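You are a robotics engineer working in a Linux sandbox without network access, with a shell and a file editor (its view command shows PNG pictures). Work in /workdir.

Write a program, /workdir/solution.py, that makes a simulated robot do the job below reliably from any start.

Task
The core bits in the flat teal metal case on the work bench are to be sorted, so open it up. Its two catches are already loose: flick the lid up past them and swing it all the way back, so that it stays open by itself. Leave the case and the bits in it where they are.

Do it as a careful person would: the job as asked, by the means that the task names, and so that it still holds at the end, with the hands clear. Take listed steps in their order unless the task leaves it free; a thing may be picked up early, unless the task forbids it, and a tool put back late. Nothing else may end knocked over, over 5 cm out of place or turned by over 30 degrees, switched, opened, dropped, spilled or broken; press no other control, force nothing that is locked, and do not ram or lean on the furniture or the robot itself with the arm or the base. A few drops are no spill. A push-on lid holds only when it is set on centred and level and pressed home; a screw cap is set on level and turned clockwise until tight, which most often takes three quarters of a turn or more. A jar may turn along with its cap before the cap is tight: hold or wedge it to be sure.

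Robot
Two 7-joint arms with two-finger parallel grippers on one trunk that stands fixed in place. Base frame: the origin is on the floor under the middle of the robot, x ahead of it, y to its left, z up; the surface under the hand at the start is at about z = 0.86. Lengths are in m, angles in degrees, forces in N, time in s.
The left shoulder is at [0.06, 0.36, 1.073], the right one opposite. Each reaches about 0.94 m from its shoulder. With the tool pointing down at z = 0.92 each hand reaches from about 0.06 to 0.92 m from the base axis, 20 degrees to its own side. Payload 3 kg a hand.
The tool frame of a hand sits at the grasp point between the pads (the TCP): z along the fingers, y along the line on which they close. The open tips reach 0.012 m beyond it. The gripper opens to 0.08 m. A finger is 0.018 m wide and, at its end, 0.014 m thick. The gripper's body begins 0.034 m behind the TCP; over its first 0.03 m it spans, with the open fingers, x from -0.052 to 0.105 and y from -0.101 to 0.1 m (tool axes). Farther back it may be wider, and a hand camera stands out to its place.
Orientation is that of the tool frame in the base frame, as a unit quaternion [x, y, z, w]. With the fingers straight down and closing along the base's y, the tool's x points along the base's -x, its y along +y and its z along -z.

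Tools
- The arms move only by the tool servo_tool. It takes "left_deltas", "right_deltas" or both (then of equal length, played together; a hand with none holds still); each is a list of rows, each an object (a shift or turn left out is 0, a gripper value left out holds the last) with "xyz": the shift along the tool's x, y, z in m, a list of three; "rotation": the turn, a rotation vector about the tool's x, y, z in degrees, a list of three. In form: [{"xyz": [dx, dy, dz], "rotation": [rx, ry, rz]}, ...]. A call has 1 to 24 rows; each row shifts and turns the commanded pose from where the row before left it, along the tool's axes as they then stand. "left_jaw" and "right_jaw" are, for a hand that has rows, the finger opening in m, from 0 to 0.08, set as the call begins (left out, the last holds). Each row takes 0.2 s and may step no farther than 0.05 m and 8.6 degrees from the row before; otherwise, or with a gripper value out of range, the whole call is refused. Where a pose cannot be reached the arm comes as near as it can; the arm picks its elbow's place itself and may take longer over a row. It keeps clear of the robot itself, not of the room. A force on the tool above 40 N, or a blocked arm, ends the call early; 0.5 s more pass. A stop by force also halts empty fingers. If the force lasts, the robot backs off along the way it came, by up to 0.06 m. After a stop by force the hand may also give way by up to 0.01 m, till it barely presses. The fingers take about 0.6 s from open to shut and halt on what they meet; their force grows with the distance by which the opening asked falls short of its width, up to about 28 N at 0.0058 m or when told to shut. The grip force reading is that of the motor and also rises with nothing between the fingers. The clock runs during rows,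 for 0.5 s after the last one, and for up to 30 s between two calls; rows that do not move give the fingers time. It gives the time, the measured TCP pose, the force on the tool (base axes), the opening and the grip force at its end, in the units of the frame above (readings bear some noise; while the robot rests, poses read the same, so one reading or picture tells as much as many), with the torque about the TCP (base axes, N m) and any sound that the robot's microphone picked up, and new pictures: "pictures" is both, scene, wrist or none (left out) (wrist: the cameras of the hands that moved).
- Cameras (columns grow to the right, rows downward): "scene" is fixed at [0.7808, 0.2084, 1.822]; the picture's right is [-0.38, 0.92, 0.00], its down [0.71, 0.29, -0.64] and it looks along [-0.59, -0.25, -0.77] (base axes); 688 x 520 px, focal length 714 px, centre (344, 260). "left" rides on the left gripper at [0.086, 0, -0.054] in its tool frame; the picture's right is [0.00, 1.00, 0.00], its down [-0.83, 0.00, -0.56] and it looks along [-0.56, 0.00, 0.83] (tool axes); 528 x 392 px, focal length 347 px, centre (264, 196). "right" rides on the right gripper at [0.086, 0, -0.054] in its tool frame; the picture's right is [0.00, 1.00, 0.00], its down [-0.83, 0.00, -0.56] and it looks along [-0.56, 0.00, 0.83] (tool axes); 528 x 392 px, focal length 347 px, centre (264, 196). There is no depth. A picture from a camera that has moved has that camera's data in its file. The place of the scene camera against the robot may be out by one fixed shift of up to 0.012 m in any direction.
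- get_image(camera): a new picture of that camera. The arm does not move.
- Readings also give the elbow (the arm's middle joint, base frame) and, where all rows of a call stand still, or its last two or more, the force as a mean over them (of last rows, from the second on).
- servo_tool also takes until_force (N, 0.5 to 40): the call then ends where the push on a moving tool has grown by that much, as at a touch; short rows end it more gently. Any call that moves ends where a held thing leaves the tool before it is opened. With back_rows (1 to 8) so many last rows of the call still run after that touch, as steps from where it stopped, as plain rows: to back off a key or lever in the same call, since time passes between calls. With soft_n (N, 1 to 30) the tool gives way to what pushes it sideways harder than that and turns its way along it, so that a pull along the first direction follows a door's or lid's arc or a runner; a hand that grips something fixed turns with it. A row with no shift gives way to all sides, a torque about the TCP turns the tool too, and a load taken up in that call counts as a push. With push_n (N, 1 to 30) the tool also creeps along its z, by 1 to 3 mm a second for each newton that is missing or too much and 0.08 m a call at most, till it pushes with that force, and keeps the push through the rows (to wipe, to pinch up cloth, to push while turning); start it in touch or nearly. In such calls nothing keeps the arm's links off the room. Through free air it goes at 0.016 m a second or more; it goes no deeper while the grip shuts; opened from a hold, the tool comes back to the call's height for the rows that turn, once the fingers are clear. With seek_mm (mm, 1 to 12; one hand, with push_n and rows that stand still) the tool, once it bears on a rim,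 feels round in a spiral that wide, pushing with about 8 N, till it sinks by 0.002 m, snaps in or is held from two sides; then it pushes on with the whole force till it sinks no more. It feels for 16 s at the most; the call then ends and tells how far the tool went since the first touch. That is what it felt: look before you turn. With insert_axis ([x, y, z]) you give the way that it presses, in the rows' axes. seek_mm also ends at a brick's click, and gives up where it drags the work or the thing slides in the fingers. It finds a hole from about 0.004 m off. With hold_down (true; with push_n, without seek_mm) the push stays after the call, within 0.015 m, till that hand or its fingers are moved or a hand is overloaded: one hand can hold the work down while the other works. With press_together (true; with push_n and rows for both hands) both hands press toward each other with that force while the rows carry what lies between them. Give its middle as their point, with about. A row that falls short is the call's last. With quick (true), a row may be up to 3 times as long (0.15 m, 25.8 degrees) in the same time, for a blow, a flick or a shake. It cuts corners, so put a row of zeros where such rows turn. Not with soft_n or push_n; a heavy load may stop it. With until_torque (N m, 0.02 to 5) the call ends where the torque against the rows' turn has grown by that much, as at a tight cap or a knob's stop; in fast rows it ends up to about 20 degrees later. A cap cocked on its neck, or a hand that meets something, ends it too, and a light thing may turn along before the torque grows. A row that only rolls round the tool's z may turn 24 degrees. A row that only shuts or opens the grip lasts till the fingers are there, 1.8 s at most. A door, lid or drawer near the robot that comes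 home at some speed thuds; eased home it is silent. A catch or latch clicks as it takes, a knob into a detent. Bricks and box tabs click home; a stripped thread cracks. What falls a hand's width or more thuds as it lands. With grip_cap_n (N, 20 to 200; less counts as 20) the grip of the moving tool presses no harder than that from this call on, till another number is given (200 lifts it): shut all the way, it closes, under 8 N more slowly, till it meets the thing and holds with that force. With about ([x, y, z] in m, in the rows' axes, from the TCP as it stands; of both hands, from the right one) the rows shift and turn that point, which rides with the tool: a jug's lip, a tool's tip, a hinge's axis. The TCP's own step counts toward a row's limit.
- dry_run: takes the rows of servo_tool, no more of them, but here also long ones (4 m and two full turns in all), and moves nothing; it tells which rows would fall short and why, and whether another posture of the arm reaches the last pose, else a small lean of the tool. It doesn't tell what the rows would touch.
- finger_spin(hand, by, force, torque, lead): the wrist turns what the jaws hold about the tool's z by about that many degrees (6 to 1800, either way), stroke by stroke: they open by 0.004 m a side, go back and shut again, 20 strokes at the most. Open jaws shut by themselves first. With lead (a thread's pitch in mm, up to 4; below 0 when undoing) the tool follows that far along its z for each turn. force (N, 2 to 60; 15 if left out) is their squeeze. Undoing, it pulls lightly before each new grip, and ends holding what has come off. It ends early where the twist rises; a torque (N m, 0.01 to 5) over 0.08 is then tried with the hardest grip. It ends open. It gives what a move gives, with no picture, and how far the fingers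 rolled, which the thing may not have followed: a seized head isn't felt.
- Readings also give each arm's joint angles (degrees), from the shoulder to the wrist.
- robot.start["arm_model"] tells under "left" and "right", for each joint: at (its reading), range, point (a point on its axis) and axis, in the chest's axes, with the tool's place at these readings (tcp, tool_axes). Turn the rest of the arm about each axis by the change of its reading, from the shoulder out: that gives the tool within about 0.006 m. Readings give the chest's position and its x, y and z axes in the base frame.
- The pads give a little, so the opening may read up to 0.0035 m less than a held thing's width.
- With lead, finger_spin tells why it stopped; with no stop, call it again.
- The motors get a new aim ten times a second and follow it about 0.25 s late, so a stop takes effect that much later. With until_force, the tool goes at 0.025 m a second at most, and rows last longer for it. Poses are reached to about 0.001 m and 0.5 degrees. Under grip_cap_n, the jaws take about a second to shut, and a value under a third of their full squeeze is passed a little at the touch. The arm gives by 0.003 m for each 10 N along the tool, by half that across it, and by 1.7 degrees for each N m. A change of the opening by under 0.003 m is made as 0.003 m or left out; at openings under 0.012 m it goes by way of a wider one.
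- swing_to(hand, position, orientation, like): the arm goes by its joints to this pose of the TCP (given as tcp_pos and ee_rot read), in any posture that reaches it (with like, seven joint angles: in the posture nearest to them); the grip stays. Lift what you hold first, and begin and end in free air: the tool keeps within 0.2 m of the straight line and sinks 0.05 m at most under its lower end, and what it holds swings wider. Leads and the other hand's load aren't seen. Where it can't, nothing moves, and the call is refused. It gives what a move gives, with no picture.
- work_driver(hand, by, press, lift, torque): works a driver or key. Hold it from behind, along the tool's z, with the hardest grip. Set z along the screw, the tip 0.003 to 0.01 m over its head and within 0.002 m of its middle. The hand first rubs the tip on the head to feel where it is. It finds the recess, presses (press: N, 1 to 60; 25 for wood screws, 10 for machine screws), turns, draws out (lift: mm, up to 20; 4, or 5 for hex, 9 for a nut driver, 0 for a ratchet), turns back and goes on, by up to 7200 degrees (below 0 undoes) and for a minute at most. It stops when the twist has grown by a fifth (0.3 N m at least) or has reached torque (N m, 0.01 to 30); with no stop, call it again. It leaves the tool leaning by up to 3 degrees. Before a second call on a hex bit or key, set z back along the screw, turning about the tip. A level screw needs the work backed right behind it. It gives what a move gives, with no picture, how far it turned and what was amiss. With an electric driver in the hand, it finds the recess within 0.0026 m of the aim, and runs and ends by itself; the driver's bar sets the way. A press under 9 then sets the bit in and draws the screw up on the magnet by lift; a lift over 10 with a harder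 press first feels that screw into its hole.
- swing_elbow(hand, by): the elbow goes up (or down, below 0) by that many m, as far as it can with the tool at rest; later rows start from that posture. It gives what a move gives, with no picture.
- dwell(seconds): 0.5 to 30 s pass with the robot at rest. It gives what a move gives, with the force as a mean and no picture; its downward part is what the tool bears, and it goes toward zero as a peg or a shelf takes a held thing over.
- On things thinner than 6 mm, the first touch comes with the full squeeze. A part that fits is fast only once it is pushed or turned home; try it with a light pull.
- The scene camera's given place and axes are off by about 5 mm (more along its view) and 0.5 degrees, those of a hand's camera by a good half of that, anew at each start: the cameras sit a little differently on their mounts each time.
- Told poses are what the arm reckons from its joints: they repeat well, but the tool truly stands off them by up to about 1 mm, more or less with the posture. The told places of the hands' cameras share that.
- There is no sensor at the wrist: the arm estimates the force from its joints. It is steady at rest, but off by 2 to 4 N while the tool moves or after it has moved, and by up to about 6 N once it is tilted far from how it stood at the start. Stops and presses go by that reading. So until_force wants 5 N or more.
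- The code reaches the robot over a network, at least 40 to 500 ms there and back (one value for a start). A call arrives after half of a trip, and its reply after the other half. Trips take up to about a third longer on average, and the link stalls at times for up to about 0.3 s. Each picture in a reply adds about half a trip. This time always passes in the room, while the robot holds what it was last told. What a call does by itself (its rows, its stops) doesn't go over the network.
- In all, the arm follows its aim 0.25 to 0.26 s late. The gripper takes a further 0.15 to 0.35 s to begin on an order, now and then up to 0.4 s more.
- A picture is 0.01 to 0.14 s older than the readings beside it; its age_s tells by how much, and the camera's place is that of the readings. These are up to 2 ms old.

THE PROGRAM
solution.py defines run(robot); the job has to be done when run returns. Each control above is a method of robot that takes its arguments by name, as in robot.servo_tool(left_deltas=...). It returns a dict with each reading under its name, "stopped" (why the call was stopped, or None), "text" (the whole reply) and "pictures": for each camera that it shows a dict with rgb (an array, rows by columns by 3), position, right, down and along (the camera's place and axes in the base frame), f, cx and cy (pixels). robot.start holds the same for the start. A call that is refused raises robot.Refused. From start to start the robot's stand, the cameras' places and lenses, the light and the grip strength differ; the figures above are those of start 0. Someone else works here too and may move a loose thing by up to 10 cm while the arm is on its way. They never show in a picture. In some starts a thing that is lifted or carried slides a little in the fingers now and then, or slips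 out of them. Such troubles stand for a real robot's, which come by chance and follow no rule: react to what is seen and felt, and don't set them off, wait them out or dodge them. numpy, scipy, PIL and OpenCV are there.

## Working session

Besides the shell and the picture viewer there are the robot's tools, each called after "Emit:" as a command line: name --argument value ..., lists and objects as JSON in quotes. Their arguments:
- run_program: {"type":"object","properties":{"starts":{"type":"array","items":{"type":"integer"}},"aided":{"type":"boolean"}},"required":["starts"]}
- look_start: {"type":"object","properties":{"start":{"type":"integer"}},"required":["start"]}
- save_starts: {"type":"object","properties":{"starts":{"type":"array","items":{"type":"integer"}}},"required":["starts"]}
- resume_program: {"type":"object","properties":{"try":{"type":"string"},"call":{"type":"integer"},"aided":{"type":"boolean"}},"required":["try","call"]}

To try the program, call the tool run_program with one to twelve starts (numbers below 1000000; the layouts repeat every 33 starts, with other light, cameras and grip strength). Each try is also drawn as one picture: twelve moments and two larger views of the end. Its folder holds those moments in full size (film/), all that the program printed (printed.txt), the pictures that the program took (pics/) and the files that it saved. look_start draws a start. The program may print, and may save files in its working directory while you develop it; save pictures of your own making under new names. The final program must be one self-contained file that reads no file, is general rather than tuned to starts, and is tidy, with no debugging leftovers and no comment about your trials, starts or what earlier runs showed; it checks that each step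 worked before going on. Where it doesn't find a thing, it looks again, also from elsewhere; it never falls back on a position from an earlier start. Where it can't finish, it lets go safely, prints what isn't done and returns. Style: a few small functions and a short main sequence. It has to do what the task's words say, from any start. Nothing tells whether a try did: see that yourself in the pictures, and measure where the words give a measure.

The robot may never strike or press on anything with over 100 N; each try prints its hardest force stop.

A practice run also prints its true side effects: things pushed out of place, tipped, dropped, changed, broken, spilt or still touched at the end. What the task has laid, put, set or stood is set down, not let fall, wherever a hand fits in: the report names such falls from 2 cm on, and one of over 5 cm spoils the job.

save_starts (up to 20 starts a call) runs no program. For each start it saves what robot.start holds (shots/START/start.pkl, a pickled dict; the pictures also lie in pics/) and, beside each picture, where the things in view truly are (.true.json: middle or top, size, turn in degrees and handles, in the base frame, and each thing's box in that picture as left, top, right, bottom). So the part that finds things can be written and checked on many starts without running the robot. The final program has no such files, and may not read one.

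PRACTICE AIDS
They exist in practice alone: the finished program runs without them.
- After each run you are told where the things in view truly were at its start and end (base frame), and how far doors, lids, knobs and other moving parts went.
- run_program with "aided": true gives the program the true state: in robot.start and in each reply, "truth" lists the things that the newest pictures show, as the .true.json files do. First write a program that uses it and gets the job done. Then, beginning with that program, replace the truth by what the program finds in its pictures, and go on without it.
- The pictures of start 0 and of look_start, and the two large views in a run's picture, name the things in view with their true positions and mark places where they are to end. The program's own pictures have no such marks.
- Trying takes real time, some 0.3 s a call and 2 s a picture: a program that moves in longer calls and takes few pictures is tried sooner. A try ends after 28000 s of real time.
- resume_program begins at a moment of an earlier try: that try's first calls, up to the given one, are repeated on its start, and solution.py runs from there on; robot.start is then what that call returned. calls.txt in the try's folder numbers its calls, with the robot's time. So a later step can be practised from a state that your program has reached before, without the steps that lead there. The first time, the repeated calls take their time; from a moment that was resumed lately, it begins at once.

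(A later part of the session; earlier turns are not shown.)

```bash
cd /workdir && cmp solution.py clean.py && echo same && wc -l solution.py && cat solution.py
```

```text
same
454 solution.py
"""Open the teal drill bit case: lift its lid past the loose catches and swing it right back.

The hand cameras find the case by fitting a model of two boxes, body and lid, to its outline.
One finger goes into the gap under the lid's front edge and lifts it. The jaws then make a loose
fork round the edge and lead it along its arc to the stop, while the other hand's camera watches.

The case's frame has its origin at the middle of the hinge, x from the front to the back, y along
the hinge and z up. The lid's frame is the same, turned about y by the lid's angle.
"""
import itertools

import cv2
import numpy as np
from scipy.ndimage import map_coordinates
from scipy.optimize import differential_evolution, least_squares
from scipy.spatial.transform import Rotation

# The case. Each box: low corner, high corner, radius of the edges.
BODY = (np.array([-0.220, -0.205, -0.064]), np.array([0.0, 0.205, 0.0]), 0.002)
LID = (np.array([-0.222, -0.207, 0.0]), np.array([0.0, 0.207, 0.012]), 0.0045)
LID_LENGTH = -LID[0][0]
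BENCH_Z, BENCH_RGB = 0.86, (180, 140, 90)
HINGE_Z = BENCH_Z - BODY[0][2]
FULLY_OPEN = 105.0

# The hands.
SIDE = {"left": 1, "right": -1}
OTHER = {"left": "right", "right": "left"}
SHOULDER, ARM_REACH = np.array([0.06, 0.36]), 0.76
JAWS_OPEN, JAWS_FORK = 0.08, 0.026
TIP_LENGTH = 0.012

# The hand cameras: likely shift (m) and turn (rad) on their mounts, and pixels to a silhouette's cell.
MOUNT_SIGMA = np.array([0.003] * 3 + [0.005] * 3)
COARSE = 4

# The way of the lifting fingertip: depths in from the lid's front edge, and lid angles.
STANDOFF, HOOK_DEPTH, FORK_DEPTH = -0.035, 0.011, 0.022
CLEARANCE = 0.005
LEAST_AJAR, ROOM_FOR_FORK, LIFTED = 4.8, 20.0, 30.0
HALTS = (45.0, 60.0, 75.0, 90.0)

SEARCH_SPOTS = [(0.43, 0.0), (0.43, 0.25), (0.43, -0.25), (0.62, 0.0)]
ATTEMPTS = 4


class Setback(Exception):
    """A step did not work."""


def turn(axis, degrees):
    return Rotation.from_euler(axis, degrees, degrees=True).as_matrix()


def unit(vector):
    return vector / np.linalg.norm(vector, axis=-1, keepdims=True)


def sample(image, pixels):
    return map_coordinates(image, [pixels[..., 1], pixels[..., 0]], order=1)


# ---------------------------------------------------------------- seeing

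def camera_pose(picture):
    axes = np.column_stack([picture[name] for name in ("right", "down", "along")])
    return np.array(picture["position"], float), Rotation.from_matrix(axes).as_matrix()


def balanced(rgb):
    """The picture, smoothed and freed of its colour cast by the bench, the warmest thing in it."""
    rgb = cv2.GaussianBlur(rgb.astype(np.float32), (0, 0), 1.0)
    warmth = rgb[..., 0] - rgb[..., 2]
    bench = np.median(rgb[warmth >= np.percentile(warmth, 85)], axis=0)
    return rgb * (BENCH_RGB / (bench + 1))


class View:
    """A hand camera's picture, as maps that tell the teal case from the warm-coloured bench."""

    def __init__(self, hand, picture):
        self.hand = hand
        self.eye, self.axes = camera_pose(picture)
        self.f = picture["f"]
        self.centre = np.array([picture["cx"], picture["cy"]]) - 0.5
        red, green, blue = cv2.split(balanced(picture["rgb"]))
        self.warmth = red - blue
        self.tint = self.warmth / (red + blue + 10)
        self.teal = ((green > red) & (blue > 0.8 * green))[::COARSE, ::COARSE]

    def project(self, points, mount=np.zeros(6)):
        """Pixels of points, with the camera shifted and turned on its mount."""
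        seen = ((points - self.eye) @ self.axes - mount[:3]) @ Rotation.from_rotvec(mount[3:]).as_matrix()
        return self.centre + self.f * seen[..., :2] / np.maximum(seen[..., 2:], 1e-3)


class Case:
    """An estimate: hinge x, y, z, yaw, lid angle, then the mount errors of the two hand cameras."""

    LOOSE = [0, 1, 3, 4]  # the values that change when the case or its lid is moved

    def __init__(self, values):
        self.values = np.array(values, float)
        self.hinge, self.yaw, self.angle = self.values[:3], self.values[3], self.values[4]
        self.mounts = {"left": self.values[5:11], "right": self.values[11:17]}
        self.axes = turn("z", self.yaw)
        self.part_axes = np.array([self.axes, self.axes @ turn("y", self.angle)])
        self.middle = self.hinge + self.axes @ [-LID_LENGTH / 2, 0, 0]

    @staticmethod
    def around(spot):
        """A shut case that lies square to the robot with its middle at the spot."""
        return Case(np.r_[spot[0] + LID_LENGTH / 2, spot[1], HINGE_Z, np.zeros(14)])

    def at_angle(self, angle):
        return self.changed(4, angle)

    def changed(self, which, new_values):
        values = self.values.copy()
        values[which] = new_values
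        return Case(values)

    def project(self, view, parts, points):
        """Pixels of points that are given in the frames of their parts (0: body, 1: lid)."""
        placed = self.hinge + np.einsum("nij,nj->ni", self.part_axes[parts], points)
        return view.project(placed, self.mounts[view.hand])


def box_outline(box, eye):
    """Points on a rounded box's outline as seen from the eye, their edges' ways and their normals."""
    low, high, radius = box
    found = []
    for along, sign_a, sign_b in itertools.product(range(3), (-1, 1), (-1, 1)):
        way, a, b = np.roll(np.eye(3), -along, axis=0) * [[1], [sign_a], [sign_b]]
        corner = (low + high) / 2 + (a + b) * ((high - low) / 2 - radius)
        over_a, over_b = (eye - corner) @ a, (eye - corner) @ b
        if over_a * over_b < 0:
            normal = unit(a * abs(over_b) + b * abs(over_a))
            half = (high - low)[along] / 2 - 0.01
            found += [(corner + radius * normal + t * way, way, normal) for t in np.arange(-half, half, 0.005)]
    return np.array(found).reshape(-1, 3, 3).transpose(1, 0, 2)


def rays_meet(box, eye, points):
    with np.errstate(divide="ignore", invalid="ignore"):
        spans = (np.array(box[:2])[:, None] - eye) / (points - eye)
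    return spans.min(0).max(1) < spans.max(0).min(1)


def case_outline(view, case):
    """The case's outline in a view: parts, points on them, pixels and outward normals."""
    boxes, eyes = (BODY, LID), (view.eye - case.hinge) @ case.part_axes
    size = np.array(view.warmth.shape[::-1])
    found = []
    for part in (0, 1):
        points, ways, normals = box_outline(boxes[part], eyes[part])
        parts = np.full(len(points), part)
        pixels = case.project(view, parts, points)
        across = (case.project(view, parts, points + 0.001 * ways) - pixels)[:, ::-1] * [1, -1]
        outward = case.project(view, parts, points + 0.001 * normals) - pixels
        across *= np.sign((across * outward).sum(1, keepdims=True))
        beside = (points + 0.002 * normals) @ case.part_axes[part].T @ case.part_axes[1 - part]
        keep = ~rays_meet(boxes[1 - part], eyes[1 - part], beside)
        keep &= ((pixels > 4) & (pixels < size - 5)).all(1)
        found.append((parts[keep], points[keep], pixels[keep], unit(across[keep])))
    return [np.concatenate(column) for column in zip(*found)]


def find_edges(view, pixels, normals, reach):
    """Along each normal, the sharpest step from case to bench colour, and whether there is one."""
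    steps = np.arange(-reach - 1, reach + 1.1, 0.5)
    out = normals[:, None]
    line = pixels[:, None] + steps[:, None] * out
    rise = sample(view.warmth, line + out) - sample(view.warmth, line - out)
    inside, outside = sample(view.tint, line - 3 * out), sample(view.tint, line + 3 * out)
    fits = (inside < 0.2) & (outside > 0.15) & (outside - inside > 0.15)
    rows, best = np.arange(len(pixels)), np.argmax((rise * fits)[:, 2:-2], axis=1) + 2
    before, peak, after = rise[rows, best - 2], rise[rows, best], rise[rows, best + 2]
    found = fits[rows, best] & (peak > 6) & (peak >= np.maximum(before, after))
    shift = steps[best] + 0.5 * (before - after) / np.minimum(before - 2 * peak + after, -1e-6)
    return pixels + shift[:, None] * normals, found


def edges_met(view, case, reach):
    """For each point of the outline, whether the picture has an edge within reach pixels of it."""
    _, _, pixels, normals = case_outline(view, case)
    return find_edges(view, pixels, normals, reach)[1]


def agrees(views, case):
    met = [edges_met(view, case, 1.5) for view in views]
    return all(points.sum() >= max(25, 0.45 * len(points)) for points in met)


def fit_case(views, case, calibrate):
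    """Fit the outline to the views. The height and the cameras' mounts change only to calibrate."""
    free = np.arange(17) if calibrate else Case.LOOSE
    likely = np.r_[case.values[:2], HINGE_Z, case.values[3:5], np.zeros(12)]
    sigma = np.r_[0.05, 0.05, 0.005, 10, 10, MOUNT_SIGMA, MOUNT_SIGMA]

    def misfit(free_values, matches, tolerance):
        trial = case.changed(free, free_values)
        errors = np.concatenate([((trial.project(view, parts, points) - edges) * normals).sum(1)
                                 for view, parts, points, edges, normals in matches])
        robust = np.sign(errors) * tolerance * np.sqrt(np.log1p((errors / tolerance) ** 2))
        return np.r_[robust / 2, ((trial.values - likely) / sigma)[free]]

    for reach in (20, 12, 7, 4, 3):
        matches = []
        for view in views:
            parts, points, pixels, normals = case_outline(view, case)
            edges, found = find_edges(view, pixels, normals, reach)
            matches.append((view, parts[found], points[found], edges[found], normals[found]))
        fit = least_squares(misfit, case.values[free], x_scale=sigma[free], max_nfev=15, args=(matches, reach / 4))
        case = case.changed(free, fit.x)
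    return case


def teal_covered(view, case):
    """How well the case's silhouette covers the teal in a view, and nothing else."""
    silhouette = np.zeros(view.teal.shape, np.uint8)
    for part, box in enumerate((BODY, LID)):
        corners = np.array(list(itertools.product(*zip(*box[:2]))))
        pixels = case.project(view, [part] * 8, corners) / COARSE
        cv2.fillConvexPoly(silhouette, cv2.convexHull(np.round(pixels).astype(np.int32)), 1)
    return (np.where(view.teal, 1.0, -0.6) * silhouette).mean()


def guess_case(views, near, radius):
    """The place, turn and lid angle within a radius that best cover the teal; None if there is none."""
    def cost(values):
        trial = near.changed(Case.LOOSE, values)
        return -np.mean([teal_covered(view, trial) for view in views])

    x, y = near.hinge[:2]
    bounds = [(x - radius, x + radius), (y - radius, y + radius), (-45, 45), (0, FULLY_OPEN + 5)]
    best = differential_evolution(cost, bounds, strategy="rand1bin", maxiter=70, polish=False, seed=0)
    return near.changed(Case.LOOSE, best.x) if -best.fun > 0.02 else None


def locate_case(views, near, calibrate=False):
    """The case as the views show it near an estimate, whatever its lid's angle; None if they don't."""
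    fits = [fit_case(views, guess, calibrate) for guess in (near, guess_case(views, near, 0.15)) if guess]
    best = max(fits, key=lambda trial: sum(edges_met(view, trial, 1.5).sum() for view in views))
    return best if agrees(views, best) else None


# ---------------------------------------------------------------- moving

def tool_pose(reading, hand):
    return np.array(reading[hand + "_tcp_pos"], float), Rotation.from_quat(reading[hand + "_ee_rot"]).as_matrix()


def rows_through(poses, step):
    """servo_tool rows that lead from the first pose through the others."""
    rows = []
    for (start, axes), (end, end_axes) in zip(poses, poses[1:]):
        swing = Rotation.from_matrix(axes.T @ end_axes).as_rotvec(degrees=True)
        count = int(max(np.linalg.norm(end - start) / step, np.linalg.norm(swing) / 7.0)) + 1
        for _ in range(count):
            rows.append({"xyz": (axes.T @ (end - start) / count).tolist(), "rotation": (swing / count).tolist()})
            axes = axes @ Rotation.from_rotvec(swing / count, degrees=True).as_matrix()
    return rows


class Hand:
    """One arm with its gripper and camera. aim is the pose that it was last told."""

    def __init__(self, robot, name):
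        self.robot, self.name, self.side = robot, name, SIDE[name]
        self.aim = tool_pose(robot.start, name)
        eye, axes = camera_pose(robot.start["pictures"][name])
        self.camera = self.aim[1].T @ (eye - self.aim[0]), self.aim[1].T @ axes

    def servo(self, rows, **options):
        try:
            return self.robot.servo_tool(**{self.name + "_deltas": rows}, **options)
        except self.robot.Refused as refusal:
            raise Setback(f"a move was refused: {refusal}") from refusal

    def move(self, *poses, step=0.04, exact=True, **options):
        """Go through the poses; where that has to be exact, make sure that the hand arrived."""
        rows = rows_through([self.aim, *poses], step) + [{"xyz": [0, 0, 0]}]
        for first in range(0, len(rows), 24):
            reading = self.servo(rows[first:first + 24], **options)
            self.aim = tool_pose(reading, self.name)
            if reading["stopped"]:
                raise Setback(f"the {self.name} hand was stopped: {reading['stopped']}")
        place, axes = poses[-1]
        twist = np.degrees(Rotation.from_matrix(axes.T @ self.aim[1]).magnitude())
        if np.linalg.norm(place - self.aim[0]) < 0.008 and twist < 3:
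            self.aim = poses[-1]
        elif exact:
            raise Setback(f"the {self.name} hand fell short")

    def set_jaws(self, opening):
        reading = self.servo([{"xyz": [0, 0, 0]}] * 5, **{self.name + "_jaw": opening})
        if abs(reading[self.name + "_finger_gap"] - opening) > 0.005:
            raise Setback(f"the {self.name} jaws did not reach their opening")

    def point_camera(self, eye, target, right):
        along = unit(target - eye)
        down = unit(np.cross(along, right))
        axes = np.column_stack([np.cross(down, along), down, along]) @ self.camera[1].T
        self.move((eye - axes @ self.camera[0], axes), exact=False)

    def go_above(self, spot):
        target = np.array([*spot, HINGE_Z])
        self.point_camera(target + [-0.18, 0.06 * self.side, 0.53], target + [0.02, 0, 0], [0, 1, 0])

    def go_beside(self, spot):
        target = np.array([*spot, HINGE_Z])
        self.point_camera(target + [0, 0.44 * self.side, 0.41], target + [0, 0, 0.03], [self.side, 0, 0])

    def look(self):
        return View(self.name, self.robot.get_image(camera=self.name)["pictures"][self.name])


def edge_pose(hand, case, angle, depth, below, opening):
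    """The tool's pose with its lower fingertip depth in from the front edge of the lid at this
    angle, and below its underside. It takes the middle of the edge, since a push to one side would
    slew the case round, and it turns somewhat less than the lid to stay within reach."""
    pitch = np.interp(angle, [LIFTED, FULLY_OPEN], [30.0, 85.0])
    axes = case.axes @ turn("y", pitch) @ [[0, 0, 1], [hand.side, 0, 0], [0, hand.side, 0]]
    tip = case.hinge + case.axes @ turn("y", angle) @ [depth - LID_LENGTH, 0, -below]
    return tip - axes @ [0, -hand.side * opening / 2, TIP_LENGTH], axes


def edge_arc(hand, case, end, depth, opening):
    """The tool's poses that lead the lid from where it stands to the angle at the end."""
    angles = np.linspace(case.angle, end, int(abs(end - case.angle) / 3) + 2)[1:]
    return [edge_pose(hand, case, angle, depth, 0, opening) for angle in angles]


# ---------------------------------------------------------------- the job

def views_from_sides(hands, case):
    for hand in hands.values():
        hand.go_beside(case.middle[:2])
    return [hand.look() for hand in hands.values()]


def find_case(hands, last):
    """The case and the views of it: where it was last seen, else by a search over the bench."""
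    if last:
        views = views_from_sides(hands, last)
        case = locate_case(views, last)
        if case:
            return case, views
    for spot in SEARCH_SPOTS:
        for _ in range(2):
            hand = hands["left" if spot[1] > -0.1 else "right"]
            hands[OTHER[hand.name]].go_beside(spot)
            hand.go_above(spot)
            above = hand.look()
            guess = guess_case([above], Case.around(spot), 0.3)
            if not guess:
                break
            views = [above] + views_from_sides(hands, guess)
            case = locate_case(views, guess, calibrate=True)
            if case:
                return case, views
            spot = guess.middle[:2]
    raise Setback("the case was not found")


def choose_hands(hands, case):
    """The working and the watching hand. The arm whose shoulder is farther off has more room to
    fold in front of the case, so it does the work unless the open lid is out of its reach."""
    wrist = case.hinge - (LID_LENGTH + 0.2) * case.axes[:, 0]
    name = "left" if wrist[1] < 0.02 else "right"
    last_place, _ = edge_pose(hands[name], case, FULLY_OPEN, FORK_DEPTH, 0, JAWS_FORK)
    if np.linalg.norm(last_place[:2] - SHOULDER * [1, SIDE[name]]) > ARM_REACH:
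        name = OTHER[name]
    return hands[name], hands[OTHER[name]]


def check_lid(watcher, case, angle, leeway=0.015):
    """Look at the case again, and make sure that it is in its place with the lid at this angle."""
    seen = locate_case([watcher.look()], case.at_angle(angle))
    if not seen or np.linalg.norm(seen.hinge - case.hinge) > leeway or abs(seen.yaw - case.yaw) > 3:
        raise Setback("the case is not where it was")
    if abs(seen.angle - angle) > 6:
        raise Setback(f"the lid stands at {seen.angle:.0f} degrees, not at {angle:.0f}")
    return seen


def lift_lid(hand, watcher, case, views):
    """Slip a fingertip into the gap and lift the lid well past the catches."""
    place, axes = edge_pose(hand, case, case.angle, STANDOFF, CLEARANCE, JAWS_OPEN)
    hand.move((place + [0, 0, 0.12], axes))
    views = views + [hand.look()]
    case = fit_case(views, case, calibrate=True)
    if not agrees(views, case):
        raise Setback("the case is not where it was")
    if case.angle < LEAST_AJAR:
        raise Setback("the gap under the lid is too narrow for a finger")

    place, axes = edge_pose(hand, case, case.angle, STANDOFF, CLEARANCE, JAWS_OPEN)
    for height in (0.04, 0):
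        hand.move((place + [0, 0, height], axes), until_force=12)
        check_lid(watcher, case, case.angle, leeway=0.004)
    hand.move(edge_pose(hand, case, case.angle, HOOK_DEPTH, CLEARANCE, JAWS_OPEN), step=0.005, until_force=10)
    hand.move(*edge_arc(hand, case, LIFTED, HOOK_DEPTH, JAWS_OPEN), until_force=18)
    return check_lid(watcher, case, LIFTED)


def swing_lid(hand, watcher, case):
    """Fork the lid's edge and lead it to its stop, taking fresh bearings on the way."""
    hand.move(edge_pose(hand, case, case.angle, FORK_DEPTH, CLEARANCE, JAWS_FORK), until_force=15)
    hand.set_jaws(JAWS_FORK)
    for halt in HALTS:
        if case.angle < halt - 3:
            hand.move(*edge_arc(hand, case, halt, FORK_DEPTH, JAWS_FORK), until_force=18)
            case = check_lid(watcher, case, halt)
    hand.move(*edge_arc(hand, case, FULLY_OPEN + 1, FORK_DEPTH, JAWS_FORK), step=0.003, until_force=12)


def let_go(hand, case):
    """Open the jaws and draw them off the lid's edge, straight away from the hinge."""
    hand.set_jaws(JAWS_OPEN)
    place, axes = hand.aim
    spoke = (place + axes @ [0, -hand.side * JAWS_FORK, TIP_LENGTH] - case.hinge) @ case.axes * [1, 0, 1]
    missing = LID_LENGTH - STANDOFF - np.linalg.norm(spoke)
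    if missing > 0:
        hand.move((place + missing * case.axes @ unit(spoke), axes), step=0.01, exact=False)


def open_lid(hands, case, views):
    hand, watcher = choose_hands(hands, case)
    try:
        if case.angle < ROOM_FOR_FORK:
            case = lift_lid(hand, watcher, case, views)
        else:
            hand.move(edge_pose(hand, case, case.angle, 1.5 * STANDOFF, CLEARANCE, JAWS_FORK))
        swing_lid(hand, watcher, case)
    finally:
        let_go(hand, case)


def run(robot):
    hands = {name: Hand(robot, name) for name in SIDE}
    case = None
    for attempts_left in range(ATTEMPTS, -1, -1):
        try:
            case, views = find_case(hands, case)
            if case.angle > FULLY_OPEN - 1.5:
                print(f"Done: the lid stays open by itself at {case.angle:.1f} degrees.")
                return
            if attempts_left:
                open_lid(hands, case, views)
        except Setback as setback:
            print(f"Setback: {setback}.")
    print("Not done: the lid was not seen all the way back.")
```

```bash
cd /workdir && ls runs | tail -15 && ls runs/022_start1023
```

```text
020_start18
020_start7
021_start1
022_start1012
022_start1013
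022_start1014
022_start1015
022_start1016
022_start1017
022_start1018
022_start1019
022_start1020
022_start1021
022_start1022
022_start1023
calls.txt
film
film.png
pics
printed.txt
solution.py
```

View /workdir/runs/022_start1023/film.png

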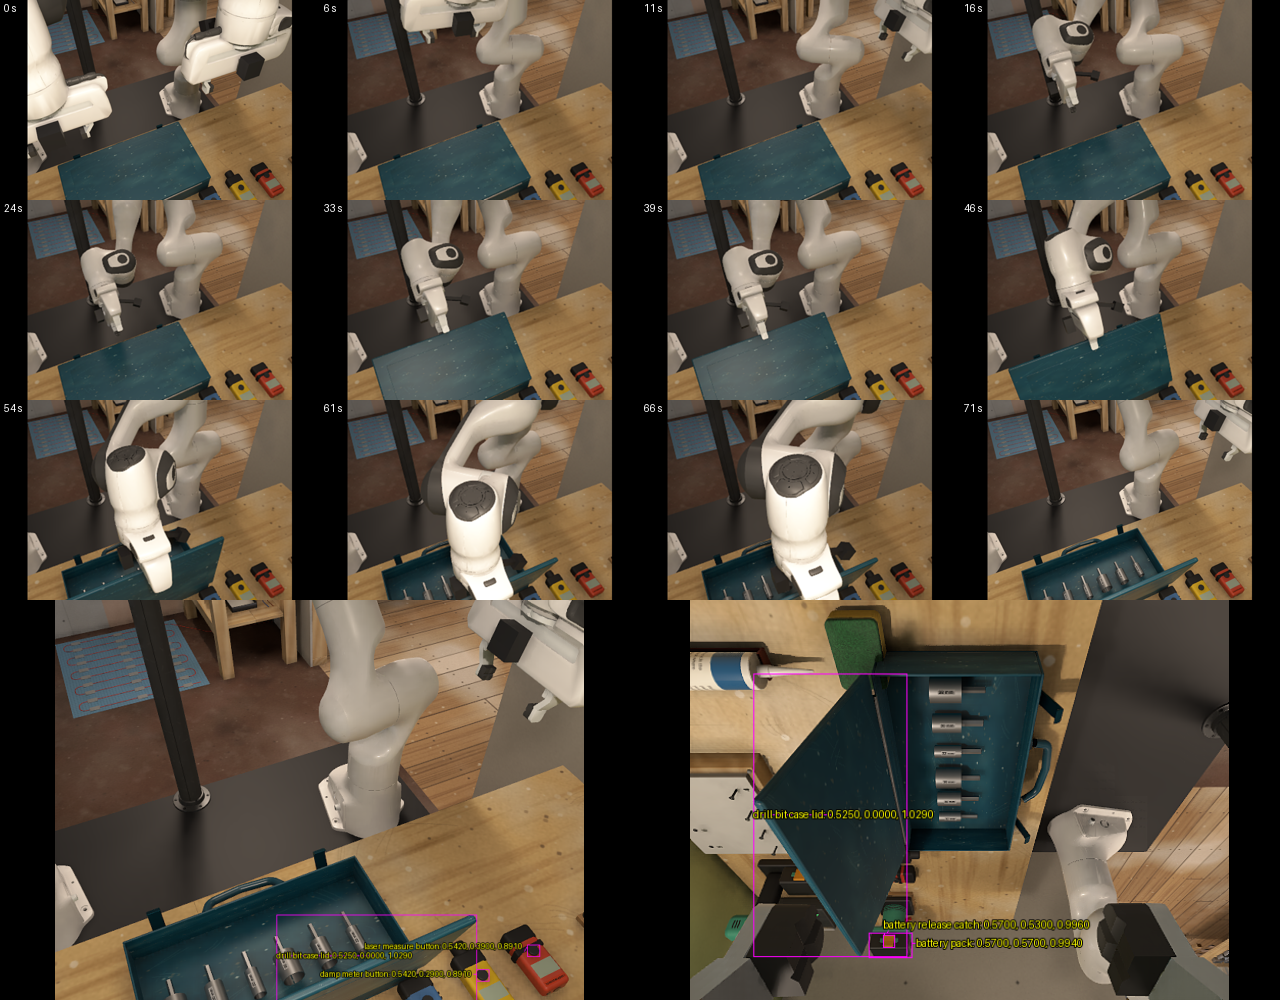

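Emit:
run_program --starts '[1026,1029,1032,1035]'

```text
start 1026: the program ran to its end; ended at 77 s after 33 calls; force stops 0; side effects: none; picture: runs/023_start1026/film.png
truly, at the start (base frame, m): drill bit case lid middle [0.38, 0.0, 0.942], turned to 6.2 degrees (shut 0.0, open 105.0); tape measure middle [0.53, -0.33, 0.893], turned -160.0 degrees; stud finder button middle [0.542, 0.19, 0.891], slid to -0.0 (shut 0.0, open 0.003); damp meter button middle [0.542, 0.29, 0.891], slid to -0.0 (shut 0.0, open 0.003); stud finder middle [0.55, 0.19, 0.874], turned -90.0 degrees; board screw 1 middle [0.77, 0.2, 0.932], slid to 0.0 (shut 0.0, open 0.02); board screw 2 middle [0.77, 0.14, 0.932], slid to 0.0 (shut 0.0, open 0.02)
truly, at the end (base frame, m): drill bit case lid middle [0.527, 0.0, 1.029], turned to 105.0 degrees (shut 0.0, open 105.0); battery release catch middle [0.57, 0.53, 0.996], turned to -0.0 degrees (shut 0.0, open 12.0); battery pack middle [0.57, 0.57, 0.994], turned -90.0 degrees; tape measure middle [0.53, -0.33, 0.893], turned -160.0 degrees; laser measure button middle [0.542, 0.39, 0.891], slid to -0.0 (shut 0.0, open 0.003); damp meter button middle [0.542, 0.29, 0.891], slid to -0.0 (shut 0.0, open 0.003)
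truly, parts that move: drill bit case lid turns from 0 (shut) to 105 (open) degrees: 6.2 at the start, 6.2 to 105 on the way, 105 at the end; stud finder button slides from 0 (shut) to 3 (open) mm: -0 at the start, -0 to -0 on the way, -0 at the end; damp meter button slides from 0 (shut) to 3 (open) mm: -0 at the start, -0 to -0 on the way, -0 at the end; board screw 1 slides from 0 (shut) to 20 (open) mm: 0 at the start, 0 to 0 on the way, 0 at the end; board screw 2 slides from 0 (shut) to 20 (open) mm: 0 at the start, 0 to 0 on the way, 0 at the end; battery release catch turns from 0 (shut) to 12 (open) degrees: -0 at the start, -0 to -0 on the way, -0 at the end; laser measure button slides from 0 (shut) to 3 (open) mm: -0 at the start, -0 to -0 on the way, -0 at the end; drill bit case handle turns from -60 (shut) to 25 (open) degrees: 22.4 at the start, 22.4 to 22.7 on the way, 22.7 at the end
Done: the lid stays open by itself at 105.4 degrees.

start 1029: the program ran to its end; ended at 67 s after 33 calls; force stops 0; side effects: none; picture: runs/023_start1029/film.png
truly, at the start (base frame, m): drill bit case lid middle [0.38, 0.0, 0.942], turned to 6.2 degrees (shut 0.0, open 105.0)
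truly, at the end (base frame, m): drill bit case lid middle [0.525, 0.0, 1.029], turned to 105.0 degrees (shut 0.0, open 105.0); battery release catch middle [0.57, 0.53, 0.996], turned to -0.0 degrees (shut 0.0, open 12.0); battery pack middle [0.57, 0.57, 0.994], turned -90.0 degrees; tape measure middle [0.53, -0.33, 0.893], turned -160.0 degrees
truly, parts that move: drill bit case lid turns from 0 (shut) to 105 (open) degrees: 6.2 at the start, 6.2 to 105 on the way, 105 at the end; damp meter button slides from 0 (shut) to 3 (open) mm: -0 at the start, -0 to -0 on the way, -0 at the end; laser measure button slides from 0 (shut) to 3 (open) mm: -0 at the start, -0 to -0 on the way, -0 at the end; battery release catch turns from 0 (shut) to 12 (open) degrees: -0 at the start, -0 to -0 on the way, -0 at the end; drill bit case handle turns from -60 (shut) to 25 (open) degrees: 22.4 at the start, 22.4 to 22.8 on the way, 22.8 at the end; drill bit case right catch turns from 0 (shut) to 80 (open) degrees: 25 at the start, 25 to 25.1 on the way, 25.1 at the end; drill bit case left catch turns from 0 (shut) to 80 (open) degrees: 25 at the start, 25 to 25.1 on the way, 25.1 at the end; stud finder button slides from 0 (shut) to 3 (open) mm: -0 at the start, -0 to -0 on the way, -0 at the end
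Done: the lid stays open by itself at 105.2 degrees.

start 1032: the program ran to its end; ended at 72 s after 33 calls; force stops 0; side effects: none; picture: runs/023_start1032/film.png
truly, at the start (base frame, m): drill bit case lid middle [0.38, 0.0, 0.942], turned to 6.2 degrees (shut 0.0, open 105.0); board screw 1 middle [0.77, 0.2, 0.932], slid to 0.0 (shut 0.0, open 0.02); stud finder button middle [0.542, 0.19, 0.891], slid to -0.0 (shut 0.0, open 0.003); board screw 2 middle [0.77, 0.14, 0.932], slid to 0.0 (shut 0.0, open 0.02); damp meter button middle [0.542, 0.29, 0.891], slid to -0.0 (shut 0.0, open 0.003); board screw 3 middle [0.77, 0.08, 0.932], slid to 0.0 (shut 0.0, open 0.02); stud finder middle [0.55, 0.19, 0.874], turned -90.0 degrees; damp meter middle [0.546, 0.29, 0.874], turned -90.0 degrees; drill driver middle [0.785, 0.37, 0.956], turned -90.0 degrees; tape measure middle [0.53, -0.33, 0.893], turned -160.0 degrees; board screw 4 middle [0.77, 0.02, 0.932], slid to 0.0 (shut 0.0, open 0.02); battery release catch middle [0.764, 0.33, 0.907], turned to -0.0 degrees (shut 0.0, open 12.0); battery release catch middle [0.57, 0.53, 0.996], turned to -0.0 degrees (shut 0.0, open 12.0); carpenter's pencil middle [0.58, 0.09, 0.863], turned 180.0 degrees
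truly, at the end (base frame, m): drill bit case lid middle [0.525, 0.0, 1.029], turned to 105.0 degrees (shut 0.0, open 105.0); battery release catch middle [0.57, 0.53, 0.996], turned to -0.0 degrees (shut 0.0, open 12.0); battery pack middle [0.57, 0.57, 0.994], turned -90.0 degrees; tape measure middle [0.53, -0.33, 0.893], turned -160.0 degrees; laser measure button middle [0.542, 0.39, 0.891], slid to -0.0 (shut 0.0, open 0.003)
truly, parts that move: drill bit case lid turns from 0 (shut) to 105 (open) degrees: 6.2 at the start, 6.2 to 105 on the way, 105 at the end; board screw 1 slides from 0 (shut) to 20 (open) mm: 0 at the start, 0 to 0 on the way, 0 at the end; stud finder button slides from 0 (shut) to 3 (open) mm: -0 at the start, -0 to -0 on the way, -0 at the end; board screw 2 slides from 0 (shut) to 20 (open) mm: 0 at the start, 0 to 0 on the way, 0 at the end; damp meter button slides from 0 (shut) to 3 (open) mm: -0 at the start, -0 to -0 on the way, -0 at the end; board screw 3 slides from 0 (shut) to 20 (open) mm: 0 at the start, 0 to 0 on the way, 0 at the end; board screw 4 slides from 0 (shut) to 20 (open) mm: 0 at the start, 0 to 0 on the way, 0 at the end; battery release catch turns from 0 (shut) to 12 (open) degrees: -0 at the start, -0 to -0 on the way, -0 at the end
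Done: the lid stays open by itself at 105.2 degrees.

start 1035: the program ran to its end; ended at 72 s after 33 calls; force stops 0; side effects: none; picture: runs/023_start1035/film.png
truly, at the start (base frame, m): drill bit case lid middle [0.38, 0.0, 0.942], turned to 6.2 degrees (shut 0.0, open 105.0); drill direction switch middle [0.846, 0.408, 1.02], turned to 0.0 degrees (shut 0.0, open 50.0); battery release catch middle [0.57, 0.53, 0.996], turned to -0.0 degrees (shut 0.0, open 12.0); drill driver middle [0.785, 0.37, 0.956], turned -90.0 degrees; board screw 1 middle [0.77, 0.2, 0.932], slid to 0.0 (shut 0.0, open 0.02); damp meter button middle [0.542, 0.29, 0.891], slid to -0.0 (shut 0.0, open 0.003); battery pack middle [0.57, 0.57, 0.994], turned -90.0 degrees; battery release catch middle [0.764, 0.33, 0.907], turned to -0.0 degrees (shut 0.0, open 12.0); laser measure button middle [0.542, 0.39, 0.891], slid to -0.0 (shut 0.0, open 0.003); stud finder button middle [0.542, 0.19, 0.891], slid to -0.0 (shut 0.0, open 0.003); battery gauge button middle [0.708, 0.39, 0.896], slid to -0.0 (shut 0.0, open 0.003); damp meter middle [0.546, 0.29, 0.874], turned -90.0 degrees; board screw 2 middle [0.77, 0.14, 0.932], slid to 0.0 (shut 0.0, open 0.02); battery pack middle [0.764, 0.37, 0.905], turned -90.0 degrees; stud finder middle [0.55, 0.19, 0.874], turned -90.0 degrees; laser measure middle [0.55, 0.39, 0.874], turned -90.0 degrees
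truly, at the end (base frame, m): drill bit case lid middle [0.525, 0.0, 1.029], turned to 104.8 degrees (shut 0.0, open 105.0); battery release catch middle [0.57, 0.53, 0.996], turned to -0.0 degrees (shut 0.0, open 12.0); battery pack middle [0.57, 0.57, 0.994], turned -90.0 degrees; tape measure middle [0.53, -0.33, 0.893], turned -160.0 degrees; laser measure button middle [0.542, 0.39, 0.891], slid to -0.0 (shut 0.0, open 0.003); damp meter button middle [0.542, 0.29, 0.891], slid to -0.0 (shut 0.0, open 0.003)
truly, parts that move: drill bit case lid turns from 0 (shut) to 105 (open) degrees: 6.2 at the start, 6.2 to 104.8 on the way, 104.8 at the end; drill direction switch turns from 0 (shut) to 50 (open) degrees: 0 at the start, 0 to 0 on the way, 0 at the end; battery release catch turns from 0 (shut) to 12 (open) degrees: -0 at the start, -0 to -0 on the way, -0 at the end; board screw 1 slides from 0 (shut) to 20 (open) mm: 0 at the start, 0 to 0 on the way, 0 at the end; damp meter button slides from 0 (shut) to 3 (open) mm: -0 at the start, -0 to -0 on the way, -0 at the end; battery release catch turns from 0 (shut) to 12 (open) degrees: -0 at the start, -0 to -0 on the way, -0 at the end; laser measure button slides from 0 (shut) to 3 (open) mm: -0 at the start, -0 to -0 on the way, -0 at the end; stud finder button slides from 0 (shut) to 3 (open) mm: -0 at the start, -0 to -0 on the way, -0 at the end
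Done: the lid stays open by itself at 105.4 degrees.
```

View /workdir/runs/023_start1026/film.png

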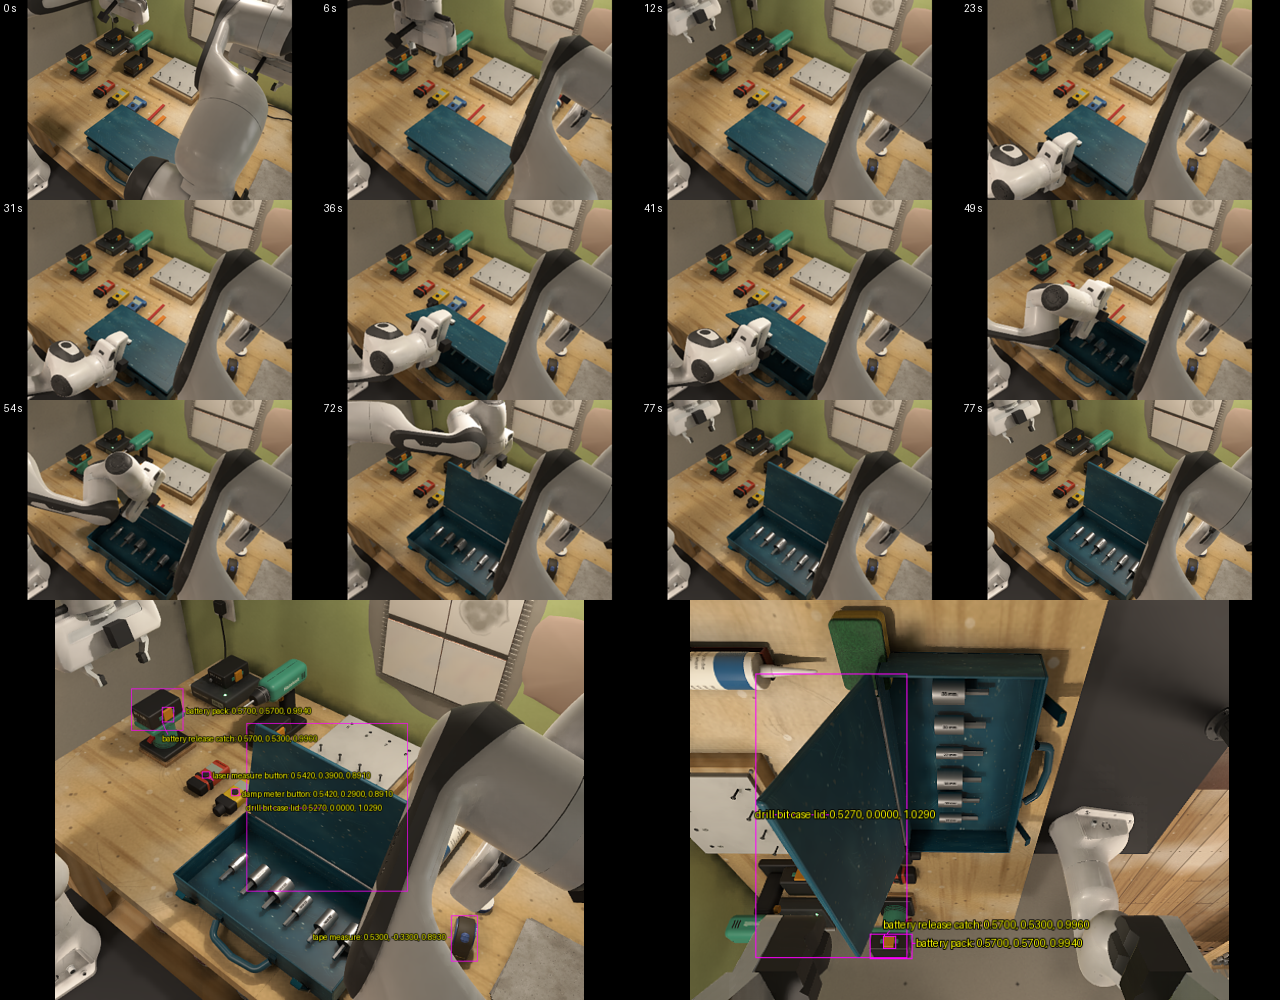

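```bash
cd /workdir && for d in runs/022_start* runs/023_start*; do cmp -s $d/solution.py solution.py && s=same || s=DIFF; echo "$d $s: $(tr '\n' ' ' < $d/printed.txt)"; done
```

```text
runs/022_start1012 same: Done: the lid stays open by itself at 105.0 degrees. 
runs/022_start1013 same: Done: the lid stays open by itself at 105.3 degrees. 
runs/022_start1014 same: Done: the lid stays open by itself at 105.2 degrees. 
runs/022_start1015 same: Done: the lid stays open by itself at 105.4 degrees. 
runs/022_start1016 same: Done: the lid stays open by itself at 105.2 degrees. 
runs/022_start1017 same: Done: the lid stays open by itself at 105.3 degrees. 
runs/022_start1018 same: Done: the lid stays open by itself at 105.3 degrees. 
runs/022_start1019 same: Done: the lid stays open by itself at 105.6 degrees. 
runs/022_start1020 same: Done: the lid stays open by itself at 105.2 degrees. 
runs/022_start1021 same: Done: the lid stays open by itself at 105.1 degrees. 
runs/022_start1022 same: Done: the lid stays open by itself at 105.1 degrees. 
runs/022_start1023 same: Done: the lid stays open by itself at 105.5 degrees. 
runs/023_start1026 same: Done: the lid stays open by itself at 105.4 degrees. 
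runs/023_start1029 same: Done: the lid stays open by itself at 105.2 degrees. 
runs/023_start1032 same: Done: the lid stays open by itself at 105.2 degrees. 
runs/023_start1035 same: Done: the lid stays open by itself at 105.4 degrees. 
```

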